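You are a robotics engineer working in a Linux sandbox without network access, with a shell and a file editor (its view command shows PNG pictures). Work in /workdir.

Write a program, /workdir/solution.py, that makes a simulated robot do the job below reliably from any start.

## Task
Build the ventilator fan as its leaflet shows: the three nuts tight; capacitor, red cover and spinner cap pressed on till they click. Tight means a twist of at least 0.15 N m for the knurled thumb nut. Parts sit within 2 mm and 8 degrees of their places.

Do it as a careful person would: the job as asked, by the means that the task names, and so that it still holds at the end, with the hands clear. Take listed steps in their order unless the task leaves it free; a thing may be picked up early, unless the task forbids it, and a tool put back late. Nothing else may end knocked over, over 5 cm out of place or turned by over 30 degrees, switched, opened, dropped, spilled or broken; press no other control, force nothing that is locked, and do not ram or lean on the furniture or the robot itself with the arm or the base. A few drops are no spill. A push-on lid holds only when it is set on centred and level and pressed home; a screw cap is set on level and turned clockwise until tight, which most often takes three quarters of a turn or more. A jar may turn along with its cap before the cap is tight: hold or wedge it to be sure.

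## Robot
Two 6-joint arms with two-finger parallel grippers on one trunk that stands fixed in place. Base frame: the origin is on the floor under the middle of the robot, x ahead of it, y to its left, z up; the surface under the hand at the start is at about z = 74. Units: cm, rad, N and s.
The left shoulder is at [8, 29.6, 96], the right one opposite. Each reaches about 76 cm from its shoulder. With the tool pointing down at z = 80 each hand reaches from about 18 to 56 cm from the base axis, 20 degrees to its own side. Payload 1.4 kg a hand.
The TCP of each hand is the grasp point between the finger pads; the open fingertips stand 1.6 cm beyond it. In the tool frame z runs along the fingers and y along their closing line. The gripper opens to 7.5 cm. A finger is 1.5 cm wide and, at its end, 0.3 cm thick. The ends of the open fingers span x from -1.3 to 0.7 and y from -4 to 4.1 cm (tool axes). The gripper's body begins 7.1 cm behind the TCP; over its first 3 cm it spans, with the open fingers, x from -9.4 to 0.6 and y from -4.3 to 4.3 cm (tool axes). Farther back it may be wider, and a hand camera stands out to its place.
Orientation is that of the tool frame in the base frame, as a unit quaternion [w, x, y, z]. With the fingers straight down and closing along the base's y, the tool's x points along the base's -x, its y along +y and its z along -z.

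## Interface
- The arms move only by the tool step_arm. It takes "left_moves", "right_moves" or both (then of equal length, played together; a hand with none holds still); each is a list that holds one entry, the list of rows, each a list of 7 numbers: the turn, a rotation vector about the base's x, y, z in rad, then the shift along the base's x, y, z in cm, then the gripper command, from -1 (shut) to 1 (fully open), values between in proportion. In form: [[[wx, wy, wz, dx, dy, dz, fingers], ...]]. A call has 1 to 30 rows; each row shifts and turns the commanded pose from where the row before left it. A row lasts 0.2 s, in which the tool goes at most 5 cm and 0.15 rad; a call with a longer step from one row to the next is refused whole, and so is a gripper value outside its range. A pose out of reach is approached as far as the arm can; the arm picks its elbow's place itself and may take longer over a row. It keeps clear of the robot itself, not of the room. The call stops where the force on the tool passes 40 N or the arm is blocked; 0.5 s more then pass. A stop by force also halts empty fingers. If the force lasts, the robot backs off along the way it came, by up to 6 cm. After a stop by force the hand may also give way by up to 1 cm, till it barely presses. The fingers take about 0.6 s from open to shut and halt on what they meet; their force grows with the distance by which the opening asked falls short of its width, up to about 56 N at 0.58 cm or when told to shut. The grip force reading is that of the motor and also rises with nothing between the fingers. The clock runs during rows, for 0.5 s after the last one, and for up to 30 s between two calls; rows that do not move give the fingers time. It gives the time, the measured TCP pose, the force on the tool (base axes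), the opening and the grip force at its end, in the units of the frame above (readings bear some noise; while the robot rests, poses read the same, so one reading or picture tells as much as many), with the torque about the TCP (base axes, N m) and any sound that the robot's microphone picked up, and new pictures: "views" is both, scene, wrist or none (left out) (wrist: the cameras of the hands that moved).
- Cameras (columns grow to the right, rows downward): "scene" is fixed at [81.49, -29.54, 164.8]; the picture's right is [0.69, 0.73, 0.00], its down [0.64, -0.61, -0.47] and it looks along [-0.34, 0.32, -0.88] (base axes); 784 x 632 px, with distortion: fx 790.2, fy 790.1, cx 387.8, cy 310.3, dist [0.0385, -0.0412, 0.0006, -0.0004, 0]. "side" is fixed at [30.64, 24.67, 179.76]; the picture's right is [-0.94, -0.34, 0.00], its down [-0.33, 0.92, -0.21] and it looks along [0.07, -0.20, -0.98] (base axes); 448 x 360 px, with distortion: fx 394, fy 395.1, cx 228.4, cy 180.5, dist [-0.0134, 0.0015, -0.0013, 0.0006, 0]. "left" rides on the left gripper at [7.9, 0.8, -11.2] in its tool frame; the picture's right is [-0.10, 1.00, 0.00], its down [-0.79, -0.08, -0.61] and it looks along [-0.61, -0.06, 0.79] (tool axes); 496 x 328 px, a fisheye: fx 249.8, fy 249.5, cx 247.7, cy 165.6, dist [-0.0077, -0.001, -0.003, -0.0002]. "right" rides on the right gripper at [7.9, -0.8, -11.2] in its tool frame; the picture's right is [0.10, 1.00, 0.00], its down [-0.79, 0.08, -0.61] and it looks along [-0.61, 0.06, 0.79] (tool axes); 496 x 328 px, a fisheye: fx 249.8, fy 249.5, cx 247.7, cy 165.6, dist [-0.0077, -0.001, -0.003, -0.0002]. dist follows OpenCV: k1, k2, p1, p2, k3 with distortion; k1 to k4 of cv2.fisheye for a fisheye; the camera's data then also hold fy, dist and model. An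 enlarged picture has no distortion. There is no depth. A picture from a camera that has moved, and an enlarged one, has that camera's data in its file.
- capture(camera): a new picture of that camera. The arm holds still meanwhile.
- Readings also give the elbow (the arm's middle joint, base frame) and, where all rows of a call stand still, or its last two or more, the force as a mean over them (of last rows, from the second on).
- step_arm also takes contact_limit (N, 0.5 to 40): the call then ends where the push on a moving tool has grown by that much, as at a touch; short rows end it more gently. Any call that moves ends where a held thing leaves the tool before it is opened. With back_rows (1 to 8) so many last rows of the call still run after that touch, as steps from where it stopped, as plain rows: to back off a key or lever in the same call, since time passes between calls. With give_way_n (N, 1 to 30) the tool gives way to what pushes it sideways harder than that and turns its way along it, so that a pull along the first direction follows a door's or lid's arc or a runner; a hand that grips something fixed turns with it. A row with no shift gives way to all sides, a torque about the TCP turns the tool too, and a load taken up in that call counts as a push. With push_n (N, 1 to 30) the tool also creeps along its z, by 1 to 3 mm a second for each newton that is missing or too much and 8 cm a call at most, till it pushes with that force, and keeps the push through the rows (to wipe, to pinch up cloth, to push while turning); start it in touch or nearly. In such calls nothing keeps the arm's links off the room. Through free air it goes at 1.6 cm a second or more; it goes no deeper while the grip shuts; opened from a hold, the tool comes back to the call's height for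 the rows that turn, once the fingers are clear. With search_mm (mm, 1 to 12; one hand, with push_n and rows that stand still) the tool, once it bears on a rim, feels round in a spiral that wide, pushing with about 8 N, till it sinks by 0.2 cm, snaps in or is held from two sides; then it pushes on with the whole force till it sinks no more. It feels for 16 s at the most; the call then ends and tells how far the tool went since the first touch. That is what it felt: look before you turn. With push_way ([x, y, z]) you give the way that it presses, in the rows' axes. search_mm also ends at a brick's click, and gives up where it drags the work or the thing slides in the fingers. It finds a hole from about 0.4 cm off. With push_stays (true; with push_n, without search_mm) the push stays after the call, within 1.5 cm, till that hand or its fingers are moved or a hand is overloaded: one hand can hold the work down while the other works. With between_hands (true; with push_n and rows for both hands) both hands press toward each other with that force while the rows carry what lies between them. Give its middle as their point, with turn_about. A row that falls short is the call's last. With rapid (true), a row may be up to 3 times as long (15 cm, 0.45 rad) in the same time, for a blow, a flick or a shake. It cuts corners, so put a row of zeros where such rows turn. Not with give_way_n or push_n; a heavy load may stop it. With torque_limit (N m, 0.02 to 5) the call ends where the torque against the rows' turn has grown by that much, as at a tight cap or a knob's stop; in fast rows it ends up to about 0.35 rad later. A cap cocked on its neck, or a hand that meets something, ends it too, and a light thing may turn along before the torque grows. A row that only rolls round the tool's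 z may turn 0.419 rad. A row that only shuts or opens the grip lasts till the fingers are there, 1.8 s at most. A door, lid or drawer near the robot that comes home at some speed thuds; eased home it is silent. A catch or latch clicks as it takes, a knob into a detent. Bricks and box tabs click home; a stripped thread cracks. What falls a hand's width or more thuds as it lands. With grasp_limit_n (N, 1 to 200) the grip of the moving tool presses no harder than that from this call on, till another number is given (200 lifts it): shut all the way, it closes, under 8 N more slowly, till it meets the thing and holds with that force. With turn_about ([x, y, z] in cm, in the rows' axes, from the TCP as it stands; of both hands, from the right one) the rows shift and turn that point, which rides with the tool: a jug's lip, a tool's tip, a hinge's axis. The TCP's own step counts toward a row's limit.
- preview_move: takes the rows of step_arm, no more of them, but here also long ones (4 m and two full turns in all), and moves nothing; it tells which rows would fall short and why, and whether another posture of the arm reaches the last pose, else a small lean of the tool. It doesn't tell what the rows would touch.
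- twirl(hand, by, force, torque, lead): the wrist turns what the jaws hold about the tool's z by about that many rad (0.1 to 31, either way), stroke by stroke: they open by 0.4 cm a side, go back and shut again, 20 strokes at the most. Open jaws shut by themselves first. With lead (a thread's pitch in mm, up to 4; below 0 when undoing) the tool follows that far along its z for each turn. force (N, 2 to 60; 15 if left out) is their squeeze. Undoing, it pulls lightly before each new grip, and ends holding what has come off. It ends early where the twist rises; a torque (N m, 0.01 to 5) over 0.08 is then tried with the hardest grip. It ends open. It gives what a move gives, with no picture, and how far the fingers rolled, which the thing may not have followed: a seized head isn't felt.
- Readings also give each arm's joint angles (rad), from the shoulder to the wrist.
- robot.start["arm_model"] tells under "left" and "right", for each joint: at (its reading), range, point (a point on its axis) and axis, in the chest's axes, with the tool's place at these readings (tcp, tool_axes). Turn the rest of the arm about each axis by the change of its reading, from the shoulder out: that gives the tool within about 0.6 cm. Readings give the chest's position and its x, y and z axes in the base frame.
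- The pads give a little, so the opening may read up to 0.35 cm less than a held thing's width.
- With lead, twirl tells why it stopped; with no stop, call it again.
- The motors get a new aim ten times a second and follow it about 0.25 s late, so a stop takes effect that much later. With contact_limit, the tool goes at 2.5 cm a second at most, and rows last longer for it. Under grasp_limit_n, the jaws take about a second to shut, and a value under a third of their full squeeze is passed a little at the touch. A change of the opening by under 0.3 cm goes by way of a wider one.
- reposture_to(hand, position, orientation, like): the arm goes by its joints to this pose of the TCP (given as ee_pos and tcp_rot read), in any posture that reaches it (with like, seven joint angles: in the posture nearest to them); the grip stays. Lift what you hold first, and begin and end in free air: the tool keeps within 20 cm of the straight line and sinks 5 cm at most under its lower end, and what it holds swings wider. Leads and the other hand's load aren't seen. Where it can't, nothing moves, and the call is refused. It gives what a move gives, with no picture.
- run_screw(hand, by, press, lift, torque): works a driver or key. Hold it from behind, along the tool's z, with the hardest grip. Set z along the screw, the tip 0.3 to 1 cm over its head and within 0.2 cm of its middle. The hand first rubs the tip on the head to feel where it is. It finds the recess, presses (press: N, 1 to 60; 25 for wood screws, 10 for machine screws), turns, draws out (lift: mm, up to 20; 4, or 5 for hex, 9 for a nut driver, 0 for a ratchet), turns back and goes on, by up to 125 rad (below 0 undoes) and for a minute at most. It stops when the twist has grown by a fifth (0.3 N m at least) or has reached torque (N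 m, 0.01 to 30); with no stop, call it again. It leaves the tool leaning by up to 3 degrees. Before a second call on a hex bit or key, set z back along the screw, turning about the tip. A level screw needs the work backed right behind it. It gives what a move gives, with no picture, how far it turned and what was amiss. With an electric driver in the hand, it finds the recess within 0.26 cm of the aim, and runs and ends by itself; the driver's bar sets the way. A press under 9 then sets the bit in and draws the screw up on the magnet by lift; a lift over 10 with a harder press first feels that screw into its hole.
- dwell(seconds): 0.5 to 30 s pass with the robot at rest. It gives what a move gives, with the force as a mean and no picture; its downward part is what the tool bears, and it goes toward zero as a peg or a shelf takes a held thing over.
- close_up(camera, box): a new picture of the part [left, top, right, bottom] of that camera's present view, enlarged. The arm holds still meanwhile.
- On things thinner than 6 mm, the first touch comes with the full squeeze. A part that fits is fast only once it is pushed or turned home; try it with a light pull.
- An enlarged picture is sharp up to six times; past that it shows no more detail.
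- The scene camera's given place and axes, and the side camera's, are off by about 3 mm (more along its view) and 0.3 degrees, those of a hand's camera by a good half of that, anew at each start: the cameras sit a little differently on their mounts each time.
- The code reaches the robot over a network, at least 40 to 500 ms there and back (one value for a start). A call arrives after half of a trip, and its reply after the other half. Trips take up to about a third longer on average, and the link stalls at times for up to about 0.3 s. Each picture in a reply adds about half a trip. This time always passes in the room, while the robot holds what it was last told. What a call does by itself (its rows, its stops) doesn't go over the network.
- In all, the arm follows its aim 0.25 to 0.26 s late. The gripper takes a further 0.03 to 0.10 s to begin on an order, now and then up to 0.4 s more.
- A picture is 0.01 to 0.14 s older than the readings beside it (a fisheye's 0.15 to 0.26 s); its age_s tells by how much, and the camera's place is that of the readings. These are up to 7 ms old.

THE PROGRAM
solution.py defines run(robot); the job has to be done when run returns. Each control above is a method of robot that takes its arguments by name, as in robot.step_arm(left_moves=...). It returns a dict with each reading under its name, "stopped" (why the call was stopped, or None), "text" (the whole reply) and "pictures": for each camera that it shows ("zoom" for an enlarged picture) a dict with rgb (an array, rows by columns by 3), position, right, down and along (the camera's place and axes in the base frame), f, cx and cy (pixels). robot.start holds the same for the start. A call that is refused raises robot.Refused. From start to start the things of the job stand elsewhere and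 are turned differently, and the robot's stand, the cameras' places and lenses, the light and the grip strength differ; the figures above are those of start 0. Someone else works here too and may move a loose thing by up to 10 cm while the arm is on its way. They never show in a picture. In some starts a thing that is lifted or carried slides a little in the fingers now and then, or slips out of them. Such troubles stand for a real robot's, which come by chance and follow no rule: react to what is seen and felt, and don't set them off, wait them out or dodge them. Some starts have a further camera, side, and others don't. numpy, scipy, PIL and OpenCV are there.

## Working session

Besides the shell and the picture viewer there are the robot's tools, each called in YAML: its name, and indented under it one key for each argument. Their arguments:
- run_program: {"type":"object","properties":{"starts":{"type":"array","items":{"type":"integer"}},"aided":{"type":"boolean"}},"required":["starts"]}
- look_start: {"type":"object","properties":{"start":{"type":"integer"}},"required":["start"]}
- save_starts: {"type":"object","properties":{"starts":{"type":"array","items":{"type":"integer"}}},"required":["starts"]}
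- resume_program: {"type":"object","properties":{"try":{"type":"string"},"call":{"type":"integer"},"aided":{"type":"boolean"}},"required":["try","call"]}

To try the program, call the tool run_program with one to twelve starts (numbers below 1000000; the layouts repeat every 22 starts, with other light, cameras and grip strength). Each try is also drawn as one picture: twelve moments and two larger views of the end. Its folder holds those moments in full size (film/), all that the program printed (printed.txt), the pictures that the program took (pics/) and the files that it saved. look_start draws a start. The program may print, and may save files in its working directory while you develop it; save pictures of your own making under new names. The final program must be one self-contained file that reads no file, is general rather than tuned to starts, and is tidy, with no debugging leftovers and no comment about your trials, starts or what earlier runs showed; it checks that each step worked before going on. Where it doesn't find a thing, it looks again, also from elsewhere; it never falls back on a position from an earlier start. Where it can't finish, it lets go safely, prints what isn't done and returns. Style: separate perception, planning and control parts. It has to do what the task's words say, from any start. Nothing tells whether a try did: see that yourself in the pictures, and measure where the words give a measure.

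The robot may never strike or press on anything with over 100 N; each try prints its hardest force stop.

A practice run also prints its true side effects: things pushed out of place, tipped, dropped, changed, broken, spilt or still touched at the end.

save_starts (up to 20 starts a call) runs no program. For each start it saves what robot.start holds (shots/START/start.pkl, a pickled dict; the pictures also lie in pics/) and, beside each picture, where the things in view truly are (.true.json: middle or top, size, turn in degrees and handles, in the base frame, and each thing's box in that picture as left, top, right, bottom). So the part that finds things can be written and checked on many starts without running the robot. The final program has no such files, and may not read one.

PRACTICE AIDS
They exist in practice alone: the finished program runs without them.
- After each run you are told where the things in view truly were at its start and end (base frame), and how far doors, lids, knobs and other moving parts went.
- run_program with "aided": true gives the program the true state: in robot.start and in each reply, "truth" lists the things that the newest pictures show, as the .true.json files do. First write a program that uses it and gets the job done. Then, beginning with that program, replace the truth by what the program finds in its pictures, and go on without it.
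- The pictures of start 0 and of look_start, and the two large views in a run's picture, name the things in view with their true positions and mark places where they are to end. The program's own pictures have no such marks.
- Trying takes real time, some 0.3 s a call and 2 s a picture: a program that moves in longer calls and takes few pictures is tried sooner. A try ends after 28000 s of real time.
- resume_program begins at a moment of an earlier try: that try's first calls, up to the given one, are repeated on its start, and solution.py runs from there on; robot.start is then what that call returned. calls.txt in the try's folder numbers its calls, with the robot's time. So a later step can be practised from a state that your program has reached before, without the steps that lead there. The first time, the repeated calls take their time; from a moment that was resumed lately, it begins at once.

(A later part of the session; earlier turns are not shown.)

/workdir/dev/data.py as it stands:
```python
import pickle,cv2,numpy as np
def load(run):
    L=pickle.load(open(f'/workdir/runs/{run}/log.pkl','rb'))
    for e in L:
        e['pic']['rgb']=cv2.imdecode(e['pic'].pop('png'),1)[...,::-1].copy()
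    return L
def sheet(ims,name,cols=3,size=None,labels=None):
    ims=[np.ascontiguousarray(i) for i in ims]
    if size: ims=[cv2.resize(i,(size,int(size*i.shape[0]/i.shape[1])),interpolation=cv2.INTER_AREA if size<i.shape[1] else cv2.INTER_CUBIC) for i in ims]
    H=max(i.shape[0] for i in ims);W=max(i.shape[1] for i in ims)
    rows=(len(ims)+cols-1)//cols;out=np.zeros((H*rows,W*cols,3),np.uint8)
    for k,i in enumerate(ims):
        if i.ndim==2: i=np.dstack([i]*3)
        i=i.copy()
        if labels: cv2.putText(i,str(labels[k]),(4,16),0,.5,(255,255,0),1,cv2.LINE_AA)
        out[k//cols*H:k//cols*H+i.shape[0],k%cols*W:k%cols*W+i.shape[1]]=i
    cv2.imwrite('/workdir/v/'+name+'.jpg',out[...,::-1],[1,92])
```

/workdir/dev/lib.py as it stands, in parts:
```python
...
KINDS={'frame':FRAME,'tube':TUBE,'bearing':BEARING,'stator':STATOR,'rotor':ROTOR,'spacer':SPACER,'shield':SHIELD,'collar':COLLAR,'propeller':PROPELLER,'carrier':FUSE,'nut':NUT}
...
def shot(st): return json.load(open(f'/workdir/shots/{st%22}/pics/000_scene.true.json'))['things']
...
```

```bash
cd /workdir; cat src/h_planning.py src/i_arm.py
```

```text
# ======================================================================================
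# Planning: clearances, grips, free spots and routes
# ======================================================================================

class Room:
    """The things on the table, and the bounds of the table itself."""

    def __init__(self):
        self.things = []
        self.near, self.left = 20.0, 40.0

    def of_kind(self, kind):
        return [thing for thing in self.things if thing.kind is kind]

    def without(self, *things):
        return [thing for thing in self.things if thing not in things]

    def around(self, thing):
        """The things that stand in the same column as a thing."""
        return [other for other in self.without(thing) if norm((other.middle - thing.middle)[:2]) < 1]

    def support(self, place):
        """The height of the table, the board or the frame's plate under a place."""
        for thing in self.of_kind(BOARD) + self.of_kind(FRAME):
            slab = thing.solids[0]
            if (np.abs(carry(inverse(thing.at), [*place[:2], TABLE])[:2]) < slab.half[:2]).all():
                return TABLE + slab.middle[2] + slab.half[2]
        return TABLE

    def bounds_clearance(self, points):
        x, y, z = points.T
        return min((z - TABLE).min(), (self.left - y).min(), np.maximum(x - self.near, z - TABLE - 14).min())


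def clearance(body, corners, things):
    """How far a body with these corners stays from some things; exact up to about 2 cm."""
    low, high = corners.min(0) - 2, corners.max(0) + 2
    least, clouds = 2.0, []
    for thing in things:
        size = thing.kind.radius + thing.kind.height / 2
        if (thing.middle + size > low).all() and (thing.middle - size < high).all():
            cloud = carry(thing.at, thing.kind.cloud)
            clouds.append(cloud[((cloud > low) & (cloud < high)).all(1)])
            if thing.kind.radius > 2.5:
                least = min(least, thing.distance(corners).min())
    if clouds and len(points := np.vstack(clouds)):
        least = min(least, body.distance(points).min())
    return least


def hand_clearance(room, tool, opening, things):
    """The hand's least distance from the things, and that from the table and its bounds."""
    hand = Body(finger_solids(round(10 * opening)) + PALM + CAMERA_MOUNT, tool)
    corners = hand.outline()
    return clearance(hand, corners, things), room.bounds_clearance(corners)


def load_clearance(room, kind, at, things):
    corners = carry(at, kind.outline)
    return min(clearance(Body(kind.solids, at), corners, things), room.bounds_clearance(corners))


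def flipped(thing):
    return thing.at @ turned(np.eye(4), np.pi * EX, thing.kind.middle)


class Grip:
    """A way to hold a thing: hold is the tool's pose in the thing's frame at the pose start."""

    def __init__(self, start, hold, width, lean):
        self.start, self.hold, self.width, self.lean = start, hold, width, lean
        self.opening = min(width + 1.6, WIDEST)

    @property
    def tool(self):
        return self.start @ self.hold


def closing_lines(at, width):
    """The level lines along which the fingers can close on a band, in its thing's frame, and the widths."""
    up = at[2, :3]
    if not np.isscalar(width):
        return [(sign * line, w) for line, w in zip((EX, EY), width) for sign in (1, -1) if abs(line @ up) < 0.35]
    if abs(up[2]) > 0.98:
        return [(rot([0, 0, angle])[:, 1], width) for angle in np.radians(np.arange(0, 360, 10))]
    return [(sign * unit(np.cross(EZ, up)), width) for sign in (1, -1)]


def grips(room, thing, leans):
    """Ways to hold a thing. Their lean is the tilt that the tool has when the thing is upright."""
    starts = [thing.at] + [flipped(thing)] * thing.kind.two_ended
    floor = min(thing.outline()[:, 2].min(), room.support(thing.middle))
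    for at, (band, low, high) in itertools.product(starts, thing.kind.bands):
        for (line, width), lean in itertools.product(closing_lines(at, band), leans):
            turn = tool_turn(np.arctan2(-line[0], line[1]), lean)
            sine, _, cosine = -(at[:3, :3] @ turn)[2]
            if cosine < 0.55:
                continue
            depth = np.clip((high - low) / 2, 0.25, 0.9)
            lowest = min(low + depth * max(0, np.cos(lean)) + 0.58 * abs(np.sin(lean)), high - 0.15)
            for height in [lowest] + [high - 0.45] * int(lean < -0.3 and high - lowest > 0.7):
                room_below = carry(at, EZ * height)[2] - floor - 0.17
                beyond = min(depth, (room_below - 0.58 * abs(sine)) / cosine)
                yield Grip(at, pose(turn, EZ * height - turn[:, 2] * (FINGERTIP - beyond)), width, lean)


def awkwardness(arm, tools):
    """A cost for how near its limits an arm comes at some poses; None if one is out of reach."""
    worst = 0.0
    for tool in tools:
        q = arm.calibration.readings(tool)
        if q is None:
            return None
        worst = max(worst, 0.25 * abs(q[5]) + 0.4 * abs(q[4] - np.pi / 2) + 2 * max(0, 0.7 - q[2])
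                    + 4 * max(0, 0.1 - limit_margin(q)))
    return worst


def backed_off(tool, distance):
    return shifted(tool, -distance * tool[:3, 2])


def crowding(room, tools, opening, things, least=0.05):
    """A cost for how near the hand comes to things at some poses; None if it meets one."""
    worst = 0.0
    for tool in tools:
        from_things, from_bounds = hand_clearance(room, tool, opening, things)
        if from_things < least or from_bounds < 0.05:
            return None
        worst = max(worst, 3 * max(0, 0.7 - from_things))
    return worst


def cheapest(options, surcharge, patience=100):
    """The best of some (cost, option) pairs once a further cost, dear to work out, is added."""
    best, best_cost, tried = None, np.inf, 0
    for cost, option in sorted(options, key=lambda pair: pair[0]):
        if cost >= best_cost or tried > patience:
            break
        extra = surcharge(option)
        tried += best is not None
        if extra is not None and cost + extra < best_cost:
            best, best_cost = option, cost + extra
    return best, best_cost


def best_grip(room, arm, thing, leans, own_cost):
    """The best grip with which an arm can lift a thing, and its cost. own_cost gives None for a useless grip."""
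    others, options = room.without(thing), []
    if norm((thing.middle - arm.linkage.base)[:2]) < 74:
        for grip in grips(room, thing, leans):
            if arm.linkage.joints(grip.tool) is not None and (cost := own_cost(grip)) is not None:
                options.append((cost, grip))

    def surcharge(grip):
        reach = awkwardness(arm, [grip.tool, shifted(grip.tool, 1.5 * EZ), backed_off(grip.tool, 4)])
        if reach is None or hand_clearance(room, grip.tool, grip.width + 0.4, [thing])[0] < 0:
            return None
        way_in = [backed_off(grip.tool, distance) for distance in (0, 1.5, 3)]
        for spare, extra in ((1.6, 0.0), (1.0, 0.4), (0.6, 1.0)):
            grip.opening = min(grip.width + spare, WIDEST)
            if (cost := crowding(room, way_in, grip.opening, others)) is not None:
                return reach + cost + extra
        return None

    return cheapest(options, surcharge)


def best_release(room, arm, hold, width, places, rise, things):
    """The best of some places for a held thing, reached from so far above, and its cost."""
    options = []
    for place in places:
        tools = [shifted(place @ hold, EZ * height) for height in (0, rise / 2, rise)]
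        cost = awkwardness(arm, tools + [shifted(tools[0], -0.7 * EZ)])
        if cost is not None:
            options.append((cost, (place, tools)))
    best, cost = cheapest(options, lambda option: crowding(room, option[1], width + 0.6, things), 20)
    return best and best[0], cost


def widest_opening(room, tool, width, things):
    """How far the fingers can open from a width, there and on their way out."""
    for spare in (1.6, 1.2, 0.8):
        opening = min(width + spare, WIDEST)
        if all(hand_clearance(room, backed_off(tool, back), opening, things)[0] > 0.2 for back in (0, 1.5)):
            return opening
    return min(width + 0.5, WIDEST)


def way_out(room, tool, thing):
    """How far the hand must back off till its fingers are past a thing."""
    for distance in np.arange(2.0, 12, 0.5):
        if hand_clearance(room, backed_off(tool, distance), 0, [thing])[0] > 1.2:
            return distance
    return 12.0


def turns_of(at, period):
    return [at @ upright(0, 0, 0, angle) for angle in np.arange(0, 2 * np.pi - 0.01, period or np.radians(10))]


def free_spots(room, thing, keep_clear=()):
    """Places on the table with room round them, each with how much room it has."""
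    x, y = np.meshgrid(np.arange(room.near + 6, 50, 2.0), np.arange(-42, room.left - 7, 2.0))
    spots = np.stack([x.ravel(), y.ravel(), np.full(x.size, TABLE + 0.3)], 1)
    gaps = np.full(len(spots), 9.0)
    for other in [*room.without(thing), *keep_clear]:
        gaps = np.minimum(gaps, footprint_distance(other, spots) - thing.kind.radius)
    return [(spot[:2], gap) for spot, gap in zip(spots, gaps) if gap > 1.5]


def footprint_distance(thing, points):
    corners = thing.outline()[:, :2]
    planes = ConvexHull(corners).equations
    return (points[:, :2] @ planes[:, :2].T + planes[:, 2]).max(1)


def raised(arm, tool, height):
    """Joint readings for the tool lifted to a height, and drawn in as far as that takes."""
    tool = shifted(tool, EZ * max(0, height - tool[2, 3]))
    inward = unit((arm.linkage.base - tool[:3, 3]) * [1, 1, 0])
    for pull in sorted(range(-12, 25), key=abs):
        q = arm.calibration.readings(shifted(tool, inward * pull))
        if q is not None:
            return q
    return None


def route(room, arm, goal):
    """Joint readings along the lowest way to the goal's on which the hand and its load stay clear."""
    things = room.without(arm.load)

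    def gap(q):
        tool = arm.calibration.tool(q)
        least = min(hand_clearance(room, tool, arm.opening, things))
        if arm.load:
            least = min(least, load_clearance(room, arm.load.kind, tool @ inverse(arm.hold), things))
        return least

    ends = [(arm.linkage.tool(q)[:3, 3], gap(q)) for q in (arm.q, goal)]
    best, best_shortfall = [arm.q, goal], np.inf
    for height in (0, 80, 84, 88, 92, 96, 100):
        vias = [raised(arm, arm.calibration.tool(q), height) for q in (arm.q, goal)]
        path = [arm.q] + [q for q in vias if q is not None] + [goal]
        shortfall = 0.0
        for q in strung(np.array(path), 0.04):
            place = arm.linkage.tool(q)[:3, 3]
            wanted = min(1.8, *(free - 0.15 + 0.3 * norm((place - end)[:2]) for end, free in ends))
            shortfall = max(shortfall, wanted - gap(q))
            if shortfall >= best_shortfall:
                break
        if shortfall < best_shortfall:
            best, best_shortfall = path, shortfall
        if shortfall <= 0:
            break
    return best


# ======================================================================================
# Control: one arm
# ======================================================================================

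NUDGE = np.array([1.0] * 3 + [0.05] * 3)
STIFFNESS = 5.5


class Setback(Exception):
    """A step did not go as planned; it may be tried again."""


class Link:
    """The robot and its newest readings."""

    def __init__(self, robot):
        self.robot, self.readings, self.snaps = robot, dict(robot.start), 0

    def call(self, control, **arguments):
        try:
            reply = getattr(self.robot, control)(**arguments)
        except self.robot.Refused as refusal:
            raise Setback(f"the robot refused {control}: {refusal}") from refusal
        self.readings.update(reply)
        self.snaps += any(line.startswith("heard") and ("snap" in line or "click" in line)
                          for line in reply["text"].splitlines())
        return reply

    def close_up(self, camera, box):
        return self.call("close_up", camera=camera, box=[int(round(side)) for side in box])["pictures"]["zoom"]


def box_round(pixels, size, margin, aspect=1.0):
    """A box inside a picture of that size, round some pixels, not enlarged more than is sharp."""
    low, high = np.clip([pixels.min(0) - margin, pixels.max(0) + margin], 0, size)
    width = np.clip(max((high - low) * [1, aspect]), size[0] / 6, min(size[0], size[1] * aspect))
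    extent = np.array([width, width / aspect])
    corner = np.clip((low + high - extent) / 2, 0, size - extent)
    return [*corner, *(corner + extent)]


class Arm:
    """Moves one hand. Poses of the tool are true ones, as the calibration tells them."""

    def __init__(self, link, side):
        self.link, self.side = link, side
        self.linkage = Linkage(side, link.readings["chest position"])
        self.optics = link.robot.start["pictures"][side]
        self.aim = self.linkage.tool(self.q)
        self.calibration = Calibration(self.linkage, inverse(self.aim) @ camera_pose(self.optics))
        self.fingers = 1.0
        self.load, self.hold = None, None

    def reading(self, name):
        return self.link.readings[f"{self.side}_{name}"]

    @property
    def q(self):
        return np.delete(self.reading("joint angles"), 2)

    @property
    def tool(self):
        return self.calibration.tool(self.q)

    @property
    def opening(self):
        return self.reading("gripper_width")

    def send(self, rows, **options):
        """Plays rows of shifts and turns. It gives why the arm was stopped, if it was."""
        for first in range(0, len(rows), 30):
            moves = [[*map(float, row[3:]), *map(float, row[:3]), self.fingers] for row in rows[first:first + 30]]
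            stopped = self.link.call("step_arm", **{f"{self.side}_moves": [moves]}, **options)["stopped"]
            if stopped:
                self.aim = self.linkage.tool(self.q)
            if stopped and self.load and "left the tool" in stopped:
                raise Setback(f"the {self.load.kind.name} slipped out of the fingers")
            if stopped:
                return stopped
        return None

    def play(self, joints, rest=0, **options):
        aims = [self.aim] + [self.linkage.tool(q) for q in joints]
        self.aim = aims[-1]
        return self.send([offset_between(a, b) for a, b in itertools.pairwise(aims)] + [np.zeros(6)] * rest, **options)

    def follow(self, path, speed=18.0):
        """Goes through some joint readings, starting and ending gently."""
        fine = np.vstack([strung(np.array(path), 0.02), path[-1]])
        tools = [self.linkage.tool(q) for q in fine]
        steps = np.array([offset_between(a, b) for a, b in itertools.pairwise(tools)])
        times = np.r_[0, np.cumsum(np.maximum(norm(steps[:, :3]) / speed, norm(steps[:, 3:]) / 0.65) + 1e-9)]
        count = int(times[-1] / 0.2) + 3
        pace = np.minimum(np.minimum(np.arange(count), np.arange(count)[::-1]) * 0.4 + 0.25, 1)
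        at_times = np.cumsum(pace) / pace.sum() * times[-1]
        self.aim = tools[0]
        joints = np.column_stack([np.interp(at_times, times, column) for column in fine.T])
        if stopped := self.play(joints, rest=1):
            raise Setback(f"the {self.side} arm was stopped on its way: {stopped}")

    def glide(self, goal, speed=5.0, rest=0, spin=0.5, **options):
        """Goes straight to a pose. It gives why the arm was stopped, if it was."""
        start = self.calibration.tool(self.linkage.joints(self.aim))
        offset = offset_between(start, goal)
        count = int(max(norm(offset[:3]) / (0.2 * speed), norm(offset[3:]) / (0.2 * spin))) + 1
        joints = [self.calibration.readings(nudged(start, offset * (k + 1) / count), -0.1) for k in range(count)]
        if any(q is None for q in joints):
            raise Setback(f"the {self.side} arm cannot reach that far")
        return self.play(joints, rest, **options)

    def settle(self, goal, across=0.07, along=0.12, tries=6):
        """Makes up for the joints' lag till the fingertips are at a pose. It gives what is left."""
        self.glide(goal, rest=1)
        for attempt in range(tries + 1):
            error = offset_between(self.tool, goal)
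            if attempt == tries or norm(error[:2]) < across and abs(error[2]) < along and norm(error[3:]) < 0.015:
                return error
            self.send([np.clip(0.7 * error, -NUDGE, NUDGE)])

    def set_fingers(self, opening, **options):
        self.fingers = float(np.clip(2 * opening / WIDEST - 1, -1, 1))
        self.send([np.zeros(6)] * 3, **options)

    def push(self, force, seconds, **options):
        """Pushes straight down, then eases off to a light touch."""
        self.send([np.zeros(6)] * round(seconds / 0.2), push_n=force, push_way=[0, 0, -1], **options)
        self.send([np.zeros(6)] * 10, push_n=1, push_way=[0, 0, -1])
        self.aim[2, 3] = self.reading("ee_pos")[2] - np.clip(self.reading("mean force")[2] / STIFFNESS, 0, 1.5)

    def wiggle(self, force):
        """Bears down for a moment while the aim circles, too little to slide but enough to free a jam."""
        depth = self.aim[2, 3] - self.reading("ee_pos")[2] + force / STIFFNESS
        angles = np.arange(15) * np.pi / 3
        swell = np.minimum(np.minimum(np.arange(15), np.arange(15)[::-1]) / 2, 1)
        path = np.stack([0.4 * np.cos(angles), 0.4 * np.sin(angles), -depth + 0 * angles], 1) * swell[:, None]
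        self.send([np.r_[step, 0, 0, 0] for step in np.diff(path, axis=0)])

    def picture_of(self, points, margin=1.0):
        """A picture round some points, and the joint readings when it was taken."""
        camera = self.tool @ self.calibration.lens()
        local = carry(inverse(camera), points)
        across = norm(local[:, :2])
        pixels = local[:, :2] * (np.arctan2(across, local[:, 2]) / across)[:, None] * self.optics["f"]
        pixels += [self.optics["cx"], self.optics["cy"]]
        size = np.array(self.optics["rgb"].shape[1::-1])
        margin *= self.optics["f"] / norm(local.mean(0))
        picture = self.link.close_up(self.side, box_round(pixels, size, margin))
        q = self.linkage.joints(camera_pose(picture) @ inverse(self.calibration.mount))
        return picture, self.q if q is None else q
```

```bash
cd /workdir; cat src/j_job.py dev/trace.py dev/lib.py dev/tfind.py
```

```text
# ======================================================================================
# Control: looking, taking and putting down
# ======================================================================================

PARKED = {"left": np.array([0.0, -0.45, 1.9, 1.5, 1.571, 0]), "right": np.array([0.6, -0.45, 1.9, 1.5, 1.571, 0])}


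def degrees(first, last, step=5):
    return np.radians(np.arange(first, last + 1, step))


class Bench:
    """Both arms at the table."""

    def __init__(self, robot):
        self.link = Link(robot)
        self.arms = [Arm(self.link, side) for side in SIDES]
        self.room = Room()

    def park(self, arm):
        if np.abs(arm.q - PARKED[arm.side]).max() > 0.1:
            arm.follow(route(self.room, arm, PARKED[arm.side]))

    def travel(self, arm, tool):
        for other in self.arms:
            if other is not arm:
                self.park(other)
        goal = arm.calibration.readings(tool, 0)
        if goal is None:
            raise Setback(f"the {arm.side} arm cannot reach that far")
        arm.follow(route(self.room, arm, goal))

    def in_view(self, arm, *besides):
        if arm.load:
            arm.load.at = arm.tool @ inverse(arm.hold)
        return [thing for thing in self.room.without(*besides) if norm(thing.middle - arm.tool[:3, 3]) < 30]

    def look_at(self, arm, thing, again=False):
        """Corrects a thing's pose, and that of all that is fitted to it. It tells whether the thing is there."""
        shot, before = arm.picture_of(thing.outline(), 0.8 + 2 * thing.error), thing.at
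        found = locate(arm.calibration, shot, thing, arm.opening, self.in_view(arm, thing), again)
        for part in thing.fitted:
            part.at = thing.at @ inverse(before) @ part.at
        return found

    def sight(self, arm, thing, spread):
        shot = arm.picture_of(thing.outline(), 0.8)
        return sight(arm.calibration, shot, thing, spread, arm.opening, self.in_view(arm, thing))

    def look_at_load(self, arm):
        others = self.in_view(arm, arm.load)
        shot = arm.picture_of(arm.load.outline(), 0.6)
        hold = locate_held(arm.calibration, shot, arm.load, arm.hold, arm.opening, others)
        if hold is None:
            raise Setback(f"the {arm.load.kind.name} does not lie right in the fingers")
        arm.hold = hold

    def calibrate(self, arm, landmark):
        """Looks at a thing from several sides."""
        way = (landmark.middle - arm.linkage.base) * [1, 1, 0]
        bearing, seen = np.arctan2(way[1], way[0]), 0
        for swerve, tilt, distance in ((0, 0.1, 32), (1.1, 0, 28), (-1.1, 0, 28), (0, 0.6, 30)):
            turn = tool_turn(bearing + swerve, tilt)
            aimed = arm.calibration.lens()[:3, 3] + distance * np.array([-0.35, 0, 0.94])
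            tool = pose(turn, landmark.at[:3, 3] - turn @ aimed)
            tools = [shifted(tool, EZ * max(0, 89 - tool[2, 3]) - pull * unit(way)) for pull in range(0, 30, 2)]
            tool = next((tool for tool in tools if arm.calibration.readings(tool, 0.08) is not None), None)
            if tool is not None:
                self.travel(arm, tool)
                landmark.error = 0.15
                seen += self.look_at(arm, landmark, again=seen > 0)
        if not seen:
            raise Setback(f"the hand does not see the {landmark.kind.name}")

    def take(self, arm, thing, leans, own_cost):
        """Looks at a thing from near by, grips it and lifts it."""
        grip, _ = best_grip(self.room, arm, thing, leans, own_cost)

        def near_by(option):
            cost = own_cost(option)
            return None if cost is None else cost + 2 * norm(offset_between(arm.tool, option.tool)[3:])

        for _ in range(3):
            if grip is None:
                raise Setback(f"no grip on the {thing.kind.name}")
            back = way_out(self.room, grip.tool, thing)
            arm.fingers = 2 * grip.opening / WIDEST - 1
            self.travel(arm, backed_off(grip.tool, back))
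            if not self.look_at(arm, thing):
                raise Setback(f"the {thing.kind.name} is not where it was")
            grip, _ = best_grip(self.room, arm, thing, leans, near_by)
            if grip and norm(offset_between(arm.tool, backed_off(grip.tool, back)) * [1, 1, 1, 5, 5, 5]) < 2:
                break
        else:
            raise Setback(f"no steady grip on the {thing.kind.name}")
        arm.fingers = 2 * grip.opening / WIDEST - 1
        arm.settle(backed_off(grip.tool, back - 0.8), 0.15, 0.3, 2)
        arm.glide(backed_off(grip.tool, 0.6))
        arm.settle(grip.tool, 0.09, 0.09)
        tool = arm.tool
        arm.set_fingers(0)
        if abs(arm.opening - grip.width + 0.1) > 0.35:
            arm.set_fingers(grip.opening)
            arm.glide(backed_off(grip.tool, back))
            raise Setback(f"the fingers missed the {thing.kind.name}")
        arm.load, arm.hold = thing, inverse(grip.start) @ tool
        arm.hold[:3, 3] -= arm.hold[:3, 1] * (arm.hold[:3, 1] @ arm.hold[:3, 3])
        arm.glide(shifted(tool, 1.5 * EZ), rest=1)
        self.look_at_load(arm)

    def let_go(self, arm):
        thing, tool = arm.load, arm.tool
        thing.at, arm.load = tool @ inverse(arm.hold), None
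        arm.set_fingers(widest_opening(self.room, tool, arm.opening, self.room.without(thing)))
        self.withdraw(arm, tool, thing)

    def withdraw(self, arm, tool, thing):
        back = max(way_out(self.room, tool, other) for other in [thing, *self.room.around(thing)])
        if arm.glide(backed_off(tool, back), rest=1):
            arm.glide(backed_off(tool, back), rest=1)

    def put_down(self, arm, place):
        thing = arm.load
        self.travel(arm, shifted(place @ arm.hold, 1.5 * EZ))
        self.look_at_load(arm)
        arm.settle(shifted(place @ arm.hold, 0.5 * EZ), 0.2, 0.2, 3)
        arm.glide(shifted(place @ arm.hold, -0.3 * EZ), 2.0, rest=1)
        self.let_go(arm)
        thing.at, thing.error = place, 0.25
        if not self.look_at(arm, thing):
            raise Setback(f"the {thing.kind.name} did not stay where it was put")


# ======================================================================================
# Control: the job
# ======================================================================================

PECKS = [(0, 0), (0, 0), (0.18, 0), (-0.18, 0), (0, 0.16), (0, -0.16), (0.34, 0), (-0.34, 0),
         (0.2, 0.18), (-0.2, -0.18), (0.2, -0.18), (-0.2, 0.18)]


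class Job(Bench):
    def __init__(self, robot):
        super().__init__(robot)
        self.steps = leaflet()

    @property
    def frame(self):
        return self.room.of_kind(FRAME)[0]

    def bring_near(self, thing):
        arm = min(self.arms, key=lambda arm: norm(thing.middle - arm.linkage.base))
        self.take(arm, thing, degrees(-20, 55), lambda grip: abs(grip.lean))
        spots = sorted(free_spots(self.room, thing), key=lambda spot: abs(norm(spot[0] - arm.linkage.base[:2]) - 36) * 0.1 - min(spot[1], 5) + 0.05 * norm(spot[0] - self.frame.middle[:2]))
        for spot, _ in spots[:20]:
            place, _ = best_release(self.room, arm, arm.hold, arm.opening, turns_of(upright(*spot, TABLE), 0), 1.5, self.room.without(thing))
            if place is not None:
                return self.put_down(arm, place)
        raise Setback("no free spot")

    def fetch(self, step):
        """Gets a part into a hand in a way that suits its place."""
        leans, own_cost = degrees(0, np.degrees(step.lean)), lambda grip: abs(grip.lean)
        for _ in range(4):
            loose = [thing for thing in self.room.of_kind(step.kind) if thing not in self.frame.fitted]
            options = [(best_grip(self.room, arm, thing, leans, own_cost)[1], arm, thing) for arm in self.arms for thing in loose]
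            cost, arm, thing = min(options, key=lambda option: option[0])
            if np.isfinite(cost):
                self.take(arm, thing, leans, own_cost)
                return arm
            self.bring_near(loose[0])
        raise Setback("cannot fetch")

    def look_at_frame(self, arm):
        if not self.look_at(arm, self.frame):
            raise Setback("the frame is not where it was")

    def look_at_shaft(self, arm):
        """Finds how the rotor leans in its bearing."""
        rotor = self.rotor
        rotor.at = self.frame.at @ next(step.place for step in self.steps if step.kind is ROTOR)
        fit = self.sight(arm, rotor, spread_of([0.03, 0.03, 0.04], 0.025, pivot=0.7 * EZ))
        if fit.score > 0.15:
            rotor.at = fit.at

    def seat(self, step, place, height=0.0):
        """A part's pose so far over its place; near the shaft's tip it follows the shaft's lean."""
        at = shifted(self.frame.at @ place, height * EZ)
        if step.on_shaft:
            tip = carry(self.rotor.at, ROTOR.height * EZ)
            at = shifted(at, (tip - self.frame.at[:3, 3]) * [1, 1, 0] * np.clip((at[2, 3] - tip[2]) / 3 + 1.3, 0, 1))
        return at

    @property
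    def rotor(self):
        return next(part for part in self.frame.fitted if part.kind is ROTOR)

    def height_over(self, arm, place):
        return (arm.tool @ inverse(arm.hold))[2, 3] - (self.frame.at @ place)[2, 3]

    def choose_place(self, arm, step):
        """How the held part is best turned in its place, and how far over its seat the fingers must leave it."""
        places = [self.frame.at @ at for at in turns_of(step.place, step.period)]
        if step.kind is NUT:
            return self.stroke_range(arm, step)[0], 0.0
        for short in np.arange(0, step.short + 0.01, 0.125):
            place, _ = best_release(self.room, arm, arm.hold, arm.opening, [shifted(at, short * EZ) for at in places],
                                    step.gates[0] + 2, self.room.without(arm.load))
            if place is not None:
                return inverse(self.frame.at) @ shifted(place, -short * EZ), short
        raise Setback(f"no way to set the {step.kind.name} in")

    def stroke_range(self, arm, step):
        """A nut's place, turned to where a stroke of the hand begins, and how far that stroke can go."""
        places = turns_of(step.place, 0)[::-1]
        things = self.room.without(arm.load)
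        tools = [self.frame.at @ at @ arm.hold for at in places]
        free = [awkwardness(arm, [tool, shifted(tool, 3 * EZ)]) is not None
                and crowding(self.room, [tool], 3.2, things) is not None
                and crowding(self.room, [tool], 3.2, [t for t in things if t.kind is ROTOR], 0.4) is not None
                for tool in tools]
        runs = [len(list(itertools.takewhile(bool, free[k:] + free[:k]))) - 1 for k in range(len(free))]
        first, count = int(np.argmax(runs)), min(max(runs), 17)
        if count < 4:
            raise Setback("no room to turn the nut")
        return places[(first + (max(runs) - count) // 2) % len(places)], count * 2 * np.pi / len(places)

    def line_up(self, arm, step, place, gate, aside):
        """Holds the part just over a gate, and so far aside of where the pictures put it."""
        self.look_at_load(arm)
        self.look_at_frame(arm)
        if step.on_shaft and gate == step.gates[0]:
            self.look_at_shaft(arm)
        arm.settle(shifted(self.seat(step, place, gate + 0.3), aside) @ arm.hold, 0.07, 0.15, 5)

    def lower(self, arm, step, place, height, aside):
        """Lowers the held part to a height over its place, a little at a time. It tells whether it got there."""
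        level, stride = self.height_over(arm, place), 1.0
        while level > height:
            level, stride = max(level - stride, height), 2.0
            arm.glide(shifted(self.seat(step, place, level - 0.3), aside) @ arm.hold, 3.0, rest=1)
            for force in (6, 9, None):
                before = self.height_over(arm, place)
                if before < level + 0.22:
                    break
                if force is None:
                    return False
                arm.wiggle(force)
        return True

    def press_in(self, arm, step, place, aside):
        """Presses the held part in from its last gate. It tells whether it clicked."""
        snaps, gate = self.link.snaps, step.gates[-1]
        self.lower(arm, step, place, max(gate - 0.45, 0), aside)
        for force in (14, 22, 30):
            if self.link.snaps > snaps or self.height_over(arm, place) > gate - 0.15 and force > 14:
                break
            arm.push(force, 2.4)
        return self.link.snaps > snaps or self.height_over(arm, place) < 0.1

    def set_in(self, arm, step):
        """Lowers the held part into its place; where it lands on a rim, it tries again a little aside."""
        place, short = self.choose_place(arm, step)
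        self.travel(arm, self.seat(step, place, step.gates[0] + 1.6) @ arm.hold)
        ahead, aside = unit((self.frame.at @ place @ arm.hold)[:3, 1] * [1, 1, 0]), np.zeros(3)
        for gate, height in zip(step.gates, [gate + 0.7 for gate in step.gates[1:]] + [short]):
            middle = aside
            for peck, (along, across) in enumerate(PECKS):
                aside = middle + along * np.cross(ahead, EZ) + across * ahead
                if peck:
                    arm.glide(shifted(self.seat(step, place, gate + 1.7), aside) @ arm.hold)
                if peck or gate == step.gates[0]:
                    arm.glide(shifted(self.seat(step, place, gate + 0.9), aside) @ arm.hold, rest=1)
                    self.line_up(arm, step, place, gate, aside)
                else:
                    arm.settle(shifted(self.seat(step, place, gate + 0.3), aside) @ arm.hold, 0.07, 0.2, 2)
                if step.kind is NUT:
                    return place
                if (self.press_in(arm, step, place, aside) if step.clicks and gate == step.gates[-1]
                        else self.lower(arm, step, place, height, aside)):
                    break
            else:
                arm.glide(self.seat(step, place, step.gates[0] + 2.5) @ arm.hold)
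                raise Setback(f"the {step.kind.name} does not go in")
        return place

    def misfit(self, arm, step, place):
        """How far over its seat a part is seen, and its tilt; None if it is not seen there."""
        thing = step.thing
        self.look_at_frame(arm)
        thing.at = self.seat(step, place)
        fit = self.sight(arm, thing, spread_of([0.08, 0.08, 0.4], [0.06, 0.06, 0.03], pivot=thing.kind.middle))
        if fit.score < 0.17:
            return None
        seen = Thing(thing.kind, fit.at)
        return seen.middle[2] - thing.middle[2], seen.tilt


# dev only: tracing and recording
import pickle,time,os,json
np.set_printoptions(precision=2,suppress=True,linewidth=220,legacy='1.25')
_log=open('trace.txt','w');_depth=[0];_link=[None];_fits=open('fits.pkl','wb');_n=[0]
def say(*a):
    t=_link[0].readings['t'] if _link[0] else 0
    print('%d %.0f'%(_n[0],t),' '*_depth[0]+' '.join(str(x) for x in a),file=_log,flush=True)
def _fmt(x):
    if isinstance(x,Thing): return '%s%s'%(x.kind.name.split()[-1],np.round(x.at[:3,3],1))+(' T%d'%np.degrees(x.tilt) if x.tilt>.1 else '')
    if isinstance(x,Arm): return x.side[0].upper()
    if isinstance(x,np.ndarray): return str(x[:3,3] if x.shape==(4,4) else x) if x.size<=16 else '..'
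    if type(x).__name__=='Step': return 'step:'+x.kind.name
    if isinstance(x,(float,np.floating)): return '%.2f'%x
    if isinstance(x,tuple): return ' '.join(map(_fmt,x))
    if isinstance(x,(int,str,bool,np.bool_)) or x is None: return str(x)
    return ''
def traced(owner,name,enter=True):
    f=getattr(owner,name)
    def g(self,*a,**k):
        if enter: say(name,*map(_fmt,a))
        _depth[0]+=1
        try: r=f(self,*a,**k)
        except Setback as e:
            if not getattr(e,'said',0): say('SETBACK',e);e.said=1
            raise
        finally: _depth[0]-=1
        if not enter: say(name,*map(_fmt,a),'->',_fmt(r))
        return r
    setattr(owner,name,g)
_call=Link.call;_rec=open('replies.pkl','wb')
def _recorded(self,control,**k):
    _link[0]=self;r=_call(self,control,**k);_n[0]+=1
    pickle.dump((control,k,{**r,'pictures':{c:{a:b for a,b in p.items() if a!='rgb'} for c,p in r.get('pictures',{}).items()}}),_rec);_rec.flush()
    extra=[l[:300] for l in r['text'].split('\n') if not l.startswith(('t:','left','right','chest','stops so far','stopped'))] if control not in('close_up','capture') else []
    if extra or r.get('stopped'): say('!!',control,r.get('stopped'),*extra)
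    return r
Link.call=_recorded
_search=search_pose
def search_pose(view,body,spread,others=(),*a,**k):
    views=[view];f=_search(view,body,spread,others,*a,**k);d=offset_between(body.at,f.at)
    name=[v.name for v in globals().values() if isinstance(v,Kind) and v.solids is body.solids]
    say('fit',*name,'s%.2f sh%.2f'%(f.score,f.share),'d',d[:3],np.round(np.degrees(d[3:]),1),'chi%.0f'%(d@np.linalg.solve(spread,d)))
    nm=lambda o:o.kind.name if isinstance(o,Thing) else round(20*o.solids[1].corners[:,1].min())
    pickle.dump(dict(n=_n[0],name=name,cam=views[0].at,f=views[0].f,c=views[0].centre,prior=body.at,spread=spread,at=f.at,score=f.score,others=[(nm(o),o.at) for o in others]),_fits);_fits.flush()
    return f
for _m in 'calibrate take put_down bring_near fetch line_up let_go set_in work_in press_home screw_on survey recover shift drag'.split():
    if hasattr(Job,_m): traced(Job,_m)
for _m in 'lower height_over misfit press_in choose_place'.split():
    if hasattr(Job,_m): traced(Job,_m,False)
traced(Arm,'settle',False);traced(Arm,'push');traced(Arm,'wiggle')
def _plain(v): return v.name if isinstance(v,Kind) else None
def checkpoint(job,tag):
    class P(pickle.Pickler):
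        def persistent_id(self,o):
            if o is job.link.robot: return ('robot',)
            if isinstance(o,type) and globals().get(o.__name__) is o: return ('class',o.__name__)
            if isinstance(o,Kind): return ('kind',o.name)
            for k in _ALL:
                if o is k.solids: return ('solids',k.name)
    with open('state_%s_%d.pkl'%(tag,_n[0]),'wb') as f: P(f).dump(job.__dict__)
_ALL=[v for v in list(globals().values()) if isinstance(v,Kind)]
def restore(path,robot):
    K={k.name:k for k in _ALL}
    class U(pickle.Unpickler):
        def persistent_load(self,p): return robot if p[0]=='robot' else globals()[p[1]] if p[0]=='class' else K[p[1]] if p[0]=='kind' else K[p[1]].solids
    job=Job.__new__(Job);job.__dict__=U(open(path,'rb')).load();_link[0]=job.link
    fresh=leaflet()
    for a,b in zip(fresh,job.steps): a.thing=b.thing
    job.steps=fresh
    return job
import glob,sys
sys.path.insert(0,'/workdir/dev')
for _f in sorted(glob.glob('/workdir/src/*.py')): exec(compile(open(_f).read(),_f,'exec'))
from data import *
import json,time,os
np.set_printoptions(precision=2,suppress=True,linewidth=170,legacy='1.25')
KINDS={'frame':FRAME,'tube':TUBE,'bearing':BEARING,'stator':STATOR,'rotor':ROTOR,'spacer':SPACER,'shield':SHIELD,'collar':COLLAR,'propeller':PROPELLER,'carrier':FUSE,'nut':NUT}
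def true_things(tr):
    return [Thing(KINDS[t['name'].split()[-1]],upright(*t['centre'][:2],t['foot_top_z'][0],np.radians(t['yaw']))) for t in tr if t['name'].split()[-1] in KINDS]
def shot(st): return json.load(open(f'/workdir/shots/{st%22}/pics/000_scene.true.json'))['things']
def draw(view,bodies,others=(),crop=True,up=2):
    im=cv2.resize(view.rgb,None,fx=up,fy=up,interpolation=cv2.INTER_CUBIC) if up!=1 else view.rgb.copy();allp=[]
    for b in bodies:
        e=Edges(view,b,others);_,px,_=e.in_picture(b.at);allp.append(px)
        for p,w in zip(px,e.weights): cv2.circle(im,tuple(np.round(((p+.5)*up-.5)*16).astype(int).tolist()),12,(0,255,0) if w>.6 else (255,0,255),-1,cv2.LINE_AA,4)
    px=np.vstack(allp) if allp else []
    if crop and len(px):
        c=(px.min(0)+px.max(0))/2*up;h=((px.max(0)-px.min(0)).max()/2+15)*up
        im=cv2.getRectSubPix(im,(int(2*h),int(2*h)),tuple(c))
    return im
RUNS={**{k:'005_start%d'%k for k in (0,2,3,4,10,17)},**{k:'011_start%d'%k for k in (1,6,7,11,14,15,18,19)}}
def mosaic(k):
    L=load(RUNS[k]);return stitched([e for e in L if e['tag']=='full'][0]['pic'],[e['pic'] for e in L if e['tag']=='tile'])
def crop(view,point,half):
    c=view.project(point);h=int(half*view.scale(point));lo=np.clip(np.round(c).astype(int)-h,0,view.size-8);hi=np.clip(lo+2*h,0,view.size)
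    return View(dict(rgb=np.ascontiguousarray(view.rgb[lo[1]:hi[1],lo[0]:hi[0]]),f=view.f,cx=view.centre[0]-lo[0],cy=view.centre[1]-lo[1]),view.at)
import pickle
def mos(k): return View({**pickle.load(open('/workdir/dev/mos%d.pkl'%k,'rb')),'rgb':cv2.imread('/workdir/dev/mos%d.png'%k)[...,::-1].copy()})
exec(open('/workdir/dev/lib.py').read())
ALL=[s.kind for s in leaflet()]
def missing(room,kinds):
    w=list(kinds)
    for t in room.things:
        if t.kind in w: w.remove(t.kind)
    return w
def detect(v,verbose=False):
    room=Room();F=Finder(v,room);log=[]
    for kinds,tilts,least,spare in (([BOARD,FRAME],[0],.15,2),([PROPELLER,SHIELD,STATOR],[0],.15,2),([k for k in ALL if k is not FUSE],[0],.33,10),(ALL,[0,90,180],.18,5),(ALL,[30,60,120,150],.16,1)):
        t=time.time();F.find(missing(room,kinds),tilts,least,spare);log+=[(len(tilts),*x) for x in F.log]
        if BOARD in kinds: F.find_leaflet(room.of_kind(BOARD)[0])
        if verbose: print('  pass %.1f s'%(time.time()-t),end='')
    return room,log
if __name__=='__main__':
    out={}
    for k in ([int(a) for a in sys.argv[1:]] or sorted(RUNS)):
        v=mos(k);print(k,end=' ');room,log=detect(v,True);print(' missing',[m.name for m in missing(room,[BOARD,FRAME]+ALL)]);T=shot(k);line=[];off=(room.of_kind(FRAME)[0].middle-T[0]['centre'])*[1,1,0]
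        for th in room.things:
            c=[t for t in T if KINDS.get(t['name'].split()[-1]) is th.kind];s='%s %.2f'%(th.kind.name.split()[-1][:5],th.merit)+(' T%d'%np.degrees(th.tilt) if th.tilt>.1 else '')
            if c:
                t=min(c,key=lambda t:norm(np.array(t['centre'])-th.middle));d=th.middle-t['centre']-off;
                if norm(d)>1.5 or abs(d[2])>.45 or abs(t['tilt']-np.degrees(th.tilt))>12: s+=' !!BAD %s true %s T%d'%(d,t['centre'],t['tilt'])
            line.append(s)
        print('   ',' | '.join(line));rej=sorted([(m,t.kind.name,t.middle.round(0),n) for n,t,m,p in log if t is not None and all(norm(t.middle-o.middle)>1.5 or o.kind is not t.kind for o in room.things)],key=lambda x:-x[0])[:3];print('    rej',*['%.2f %s %s;'%r[:3] for r in rej])
        pickle.dump([(t.kind.name,t.at) for t in room.things],open('/workdir/dev/found%d.pkl'%k,'wb'))
        im=draw(v,room.things,crop=False,up=1);px=v.project(np.vstack([t.outline() for t in room.things if t.kind is not LEAFLET]));lo=np.maximum(px.min(0)-40,0).astype(int);hi=(px.max(0)+40).astype(int);cv2.imwrite('/workdir/v/f%d.jpg'%k,im[lo[1]:hi[1],lo[0]:hi[0],::-1])
```

```bash
cd /workdir; cat dev/exp2.py | cut -c1-260; cat dev/data.py
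```

```text
START=int(os.getcwd().split('start')[-1].split('_')[0])
def refresh(job,kind):
    job.link.call('capture',camera='scene')
    T=[t for t in job.link.readings['truth'] if KINDS.get(t['name'].split()[-1]) is kind];mine=job.room.of_kind(kind)
    new=[t for t in T if all(norm(np.array(t['centre'])-m.middle)>1.8 for m in mine)];lost=[m for m in mine if m not in job.frame.fitted and all(norm(np.array(t['centre'])-m.middle)>1.8 for t in T)]
    for t in new:
        if lost: m=min(lost,key=lambda m:norm(np.array(t['centre'])-m.middle));m.at=upright(*t['centre'][:2],t['foot_top_z'][0],np.radians(t['yaw']));m.error=.5;say('MOVED',m.kind.name)
def survey_run(robot):
    job=Job(robot);job.room.left=60;log=[]
    def keep(tag,p,**k): log.append(dict(tag=tag,pic={**{a:b for a,b in p.items() if a!='rgb'},'png':cv2.imencode('.png',p['rgb'][...,::-1])[1]},**k))
    for arm in job.arms: job.park(arm)
    r=job.link.call('capture',camera='scene');keep('full',r['pictures']['scene'],truth=r.get('truth'))
    for i in range(3):
        for j in range(3): keep('tile',job.link.close_up('scene',[i*246,j*198,i*246+292,j*198+236]))
    room=job.room;room.things=[Thing(KINDS[t['name'].split()[-1]],upright(*t['centre'][:2],t['foot_top_z'][0],np.radians(t['yaw']))) for t in robot.start['truth'] if t['name'].split()[-1] in KINDS and t['tilt']<5]
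    rng=np.random.default_rng(START);res=[]
    for arm in job.arms:
        try:
            job.calibrate(arm,job.frame);sg=SIDES[arm.side]
            for x,y,tilt in ((30,30,.15),(44,30,.3),(42,8,.3),(28,2,.15)):
                job.travel(arm,pose(tool_turn(np.arctan2(sg*y-arm.linkage.base[1],x-6),tilt),(x,sg*y,91)));arm.send([np.zeros(6)])
                for box in ([84,0,412,328],[0,0,248,248],[248,0,496,248],[124,0,372,248]):
                    p=job.link.close_up(arm.side,box);keep('hand',p,cam=arm.tool@arm.calibration.lens(),tool=arm.tool,box=box)
        except Setback as e: say(e)
    pickle.dump(log,open('log.pkl','wb'))
    for arm in job.arms:
        sg=SIDES[arm.side]
        for x,y in ((30,0),(35,-3),(27,12)):
            for S in rng.permutation(5):
                head=np.arctan2(sg*y-arm.linkage.base[1],x-6)+rng.uniform(-.5,.5)
                goal=pose(tool_turn(head),(x+rng.uniform(-1,1),sg*y+rng.uniform(-1,1),86.5))
                job.travel(arm,pose(tool_turn(0),(27+rng.uniform(-4,4),sg*22,88)))
                E=[];err=lambda h:offset_between(arm.tool,shifted(goal,h*EZ))
                job.travel(arm,shifted(goal,(1.6 if S==0 else 2.4)*EZ));n0=_n[0]
                if S==0:
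                    arm.glide(shifted(goal,.9*EZ),rest=1);E.append(arm.settle(shifted(goal,.3*EZ),.07,.15,5))
                    arm.glide(shifted(goal,-.1*EZ),3.0,rest=1);E.append(err(-.1));arm.glide(shifted(goal,-.6*EZ),3.0,rest=1);E.append(err(-.6))
                else:
                    gain,rows,rest,rots={1:(.7,2,1,1),2:(.9,1,0,1),3:(.7,2,0,9),4:(.7,3,2,2)}[S];h=2.4
                    for k in range(7):
                        e=err(h);c=np.r_[gain*e[:2],(e[2] if k==0 else .5*e[2])-.45,e[3:]*gain*(k<rots)]*(1 if k<6 else np.array([0,0,1,0,0,0]));h-=.45
                        arm.send([c/rows]*rows+[np.zeros(6)]*rest);E.append(err(h))
                res.append(dict(S=S,side=arm.side,at=(x,y),E=np.array(E),calls=_n[0]-n0,head=head))
                pickle.dump(res,open('settle.pkl','wb'))
def nut_state(job,arm,step,place,thing):
    job.look_at_frame(arm);f=job.sight(arm,thing,spread_of([.05,.05,.3],.03));truth(job,NUT,thing.middle);truth(job,FRAME,0)
    if f.score>.17: thing.at=f.at
    h=thing.at[2,3]-job.seat(step,place)[2,3];say('nut height',h);return h
def nut_run(robot):
    job=begin(robot)
    for k,step in enumerate(job.steps):
        if step.kind not in (TUBE,SHIELD,NUT): continue
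        step.on_shaft=False
        if step.kind is SHIELD: step.gates=step.gates[1:]
        checkpoint(job,'s%d'%k)
        try:
            for attempt in range(3):
                refresh(job,step.kind)
                try: arm=job.fetch(step);break
                except Setback as e:
                    if attempt==2 or any(a.load for a in job.arms): raise
                    for a in job.arms: job.park(a)
            thing=arm.load;place=job.set_in(arm,step)
            if step.kind is NUT:
                span=job.stroke_range(arm,step)[1];say('span',span)
                job.lower(arm,step,place,step.gates[0]-.25,np.zeros(3));job.look_at_load(arm);h=job.height_over(arm,place)
                arm.load=None;thing.at=job.seat(step,place,h)
                if START in (0,22):
                    for it in range(6):
                        q0=arm.q;t0=arm.tool;r=job.link.call('twirl',hand=arm.side,by=[1,2.5,12,31,31,31][it],force=15,torque=.25,lead=0.8);arm.aim=arm.linkage.tool(arm.q)
                        say('q',q0,arm.q,'w',arm.opening,'moved',offset_between(t0,arm.tool),'F',arm.reading('ft_force'));job.height_over(arm,place)
                        arm.fingers=2*arm.opening/WIDEST-1;h0=h;h=nut_state(job,arm,step,place,thing)
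                        if h<.12 and it>1 and h0-h<.1 or h>1.4 or h<-.5: break
                        arm.fingers=2*3.0/WIDEST-1
                        arm.glide(job.seat(step,place,h+.5)@arm.hold);arm.settle(job.seat(step,place,h)@arm.hold,.08,.1,4)
                else:
                    stops=0
                    for it in range(40):
                        arm.fingers=2*(2.18-.2)/WIDEST-1 if it else -1
                        if it: arm.send([np.zeros(6)])
                        g=arm.reading('grasp_force');end=job.seat(step,place@upright(0,0,0,-span),h-(.3 if it<3 else 0))@arm.hold
                        st=arm.glide(end,spin=1.6,rapid=True,torque_limit=.15) if not stops else arm.glide(end,spin=.4,torque_limit=.28)
                        say('stroke',it,'grip',g,arm.reading('grasp_force'),arm.opening,'err',offset_between(arm.tool,end),'T',arm.reading('wrist_torque'),'F',arm.reading('ft_force'))
                        stops+=bool(st)
                        arm.set_fingers(3.0);back=job.seat(step,place,h)@arm.hold;arm.glide(back,spin=2.0,rapid=True);say('back',offset_between(arm.tool,back))
                        if it%3==0 or st:
                            h=nut_state(job,arm,step,place,thing);back=job.seat(step,place,h)@arm.hold;arm.settle(back,.15,.12,2)
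                            if h>1.4 or h<-.5: break
                        if stops>=3 or stops and not st and h<.15 and it%3==0: break
                arm.load=thing
            job.let_go(arm);step.thing=thing;job.frame.fitted.append(thing)
            m=job.misfit(arm,step,place);truth(job,step.kind,thing.middle)
        except Setback as e:
            print(e);break
    for arm in job.arms: job.park(arm)
def run(robot): (nut_run if START%22==0 else survey_run)(robot)
import pickle,cv2,numpy as np
def load(run):
    L=pickle.load(open(f'/workdir/runs/{run}/log.pkl','rb'))
    for e in L:
        e['pic']['rgb']=cv2.imdecode(e['pic'].pop('png'),1)[...,::-1].copy()
    return L
def sheet(ims,name,cols=3,size=None,labels=None):
    ims=[np.ascontiguousarray(i) for i in ims]
    if size: ims=[cv2.resize(i,(size,int(size*i.shape[0]/i.shape[1])),interpolation=cv2.INTER_AREA if size<i.shape[1] else cv2.INTER_CUBIC) for i in ims]
    H=max(i.shape[0] for i in ims);W=max(i.shape[1] for i in ims)
    rows=(len(ims)+cols-1)//cols;out=np.zeros((H*rows,W*cols,3),np.uint8)
    for k,i in enumerate(ims):
        if i.ndim==2: i=np.dstack([i]*3)
        i=i.copy()
        if labels: cv2.putText(i,str(labels[k]),(4,16),0,.5,(255,255,0),1,cv2.LINE_AA)
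        out[k//cols*H:k//cols*H+i.shape[0],k%cols*W:k%cols*W+i.shape[1]]=i
    cv2.imwrite('/workdir/v/'+name+'.jpg',out[...,::-1],[1,92])
```

```bash
cd /workdir; export OPENBLAS_NUM_THREADS=1; cat > /tmp/lay.py <<'E'
exec(open('/workdir/dev/lib.py').read())
for k in range(20):
    T=shot(k); s=[]
    for t in T:
        n=t['name'].split()[-1]
        if n in KINDS: s.append('%s %.0f,%.0f'%(n[:3],*t['centre'][:2])+('y%d'%t['yaw'] if n=='frame' else '')+('T%d'%t['tilt'] if t['tilt']>5 else ''))
    print(k,' '.join(x for x in s if x[:3] in('fra','rot','pro','sta') or 'T' in x or int(x[4:6])>66))
E
python /tmp/lay.py
```

```text
0 fra 49,5y-85 sta 39,-35 rot 67,35 pro 65,4 nut 69,21
1 fra 48,-18y90 bea 69,11 bea 47,27T59 sta 44,-33 rot 39,28 pro 64,-0
2 fra 49,-3y-90 sta 38,-32 rot 50,33 spa 72,31 pro 64,-4
3 fra 50,-12y90 tub 46,38T90 sta 29,-14 rot 61,32T90 pro 65,-5 nut 69,12
4 fra 30,-7y106 sta 36,-30 rot 68,8 pro 65,-5
5 fra 45,-4y36 tub 71,27 sta 49,-29 rot 49,33 pro 65,-0
6 fra 32,-7y-130 sta 32,-28 rot 65,25 pro 58,-7
7 fra 47,-12y-6 sta 47,-43 rot 36,12 pro 64,-1 nut 68,18
8 fra 49,-7y-92 sta 24,-20 rot 42,8 spa 70,12 pro 65,-5
9 fra 49,-8y-86 tub 69,16 sta 29,-26 rot 46,26 pro 65,-8 car 70,-19 nut 69,12
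10 fra 47,0y-23 bea 70,12 sta 38,-17 rot 51,27 pro 65,2 car 55,31T90
11 fra 49,-8y-90 sta 36,-22 rot 32,12 pro 65,-5 car 68,10T90
12 fra 49,-1y-179 sta 29,1 rot 45,41 pro 65,5 car 69,16
13 fra 50,-7y-89 bea 73,18 sta 24,-16 rot 38,-6 pro 65,-5
14 fra 35,-4y96 tub 70,11 bea 77,12 sta 55,-23 rot 40,25 pro 61,-3 car 70,16
15 fra 49,-8y-90 sta 34,-18 rot 35,8 pro 65,-3 car 55,25T90 nut 69,22
16 fra 58,-29y79 bea 73,17 sta 39,-22 rot 54,28 pro 61,-6
17 fra 49,-8y-90 bea 47,24T47 sta 28,-17 rot 60,30 pro 65,-5 nut 38,24T55
18 fra 48,-4y-8 tub 57,5T90 tub 41,26T90 sta 34,-35 rot 50,28 pro 65,-5
19 fra 49,-8y-90 sta 47,-26 rot 69,17 pro 65,-5 car 69,9T90
```

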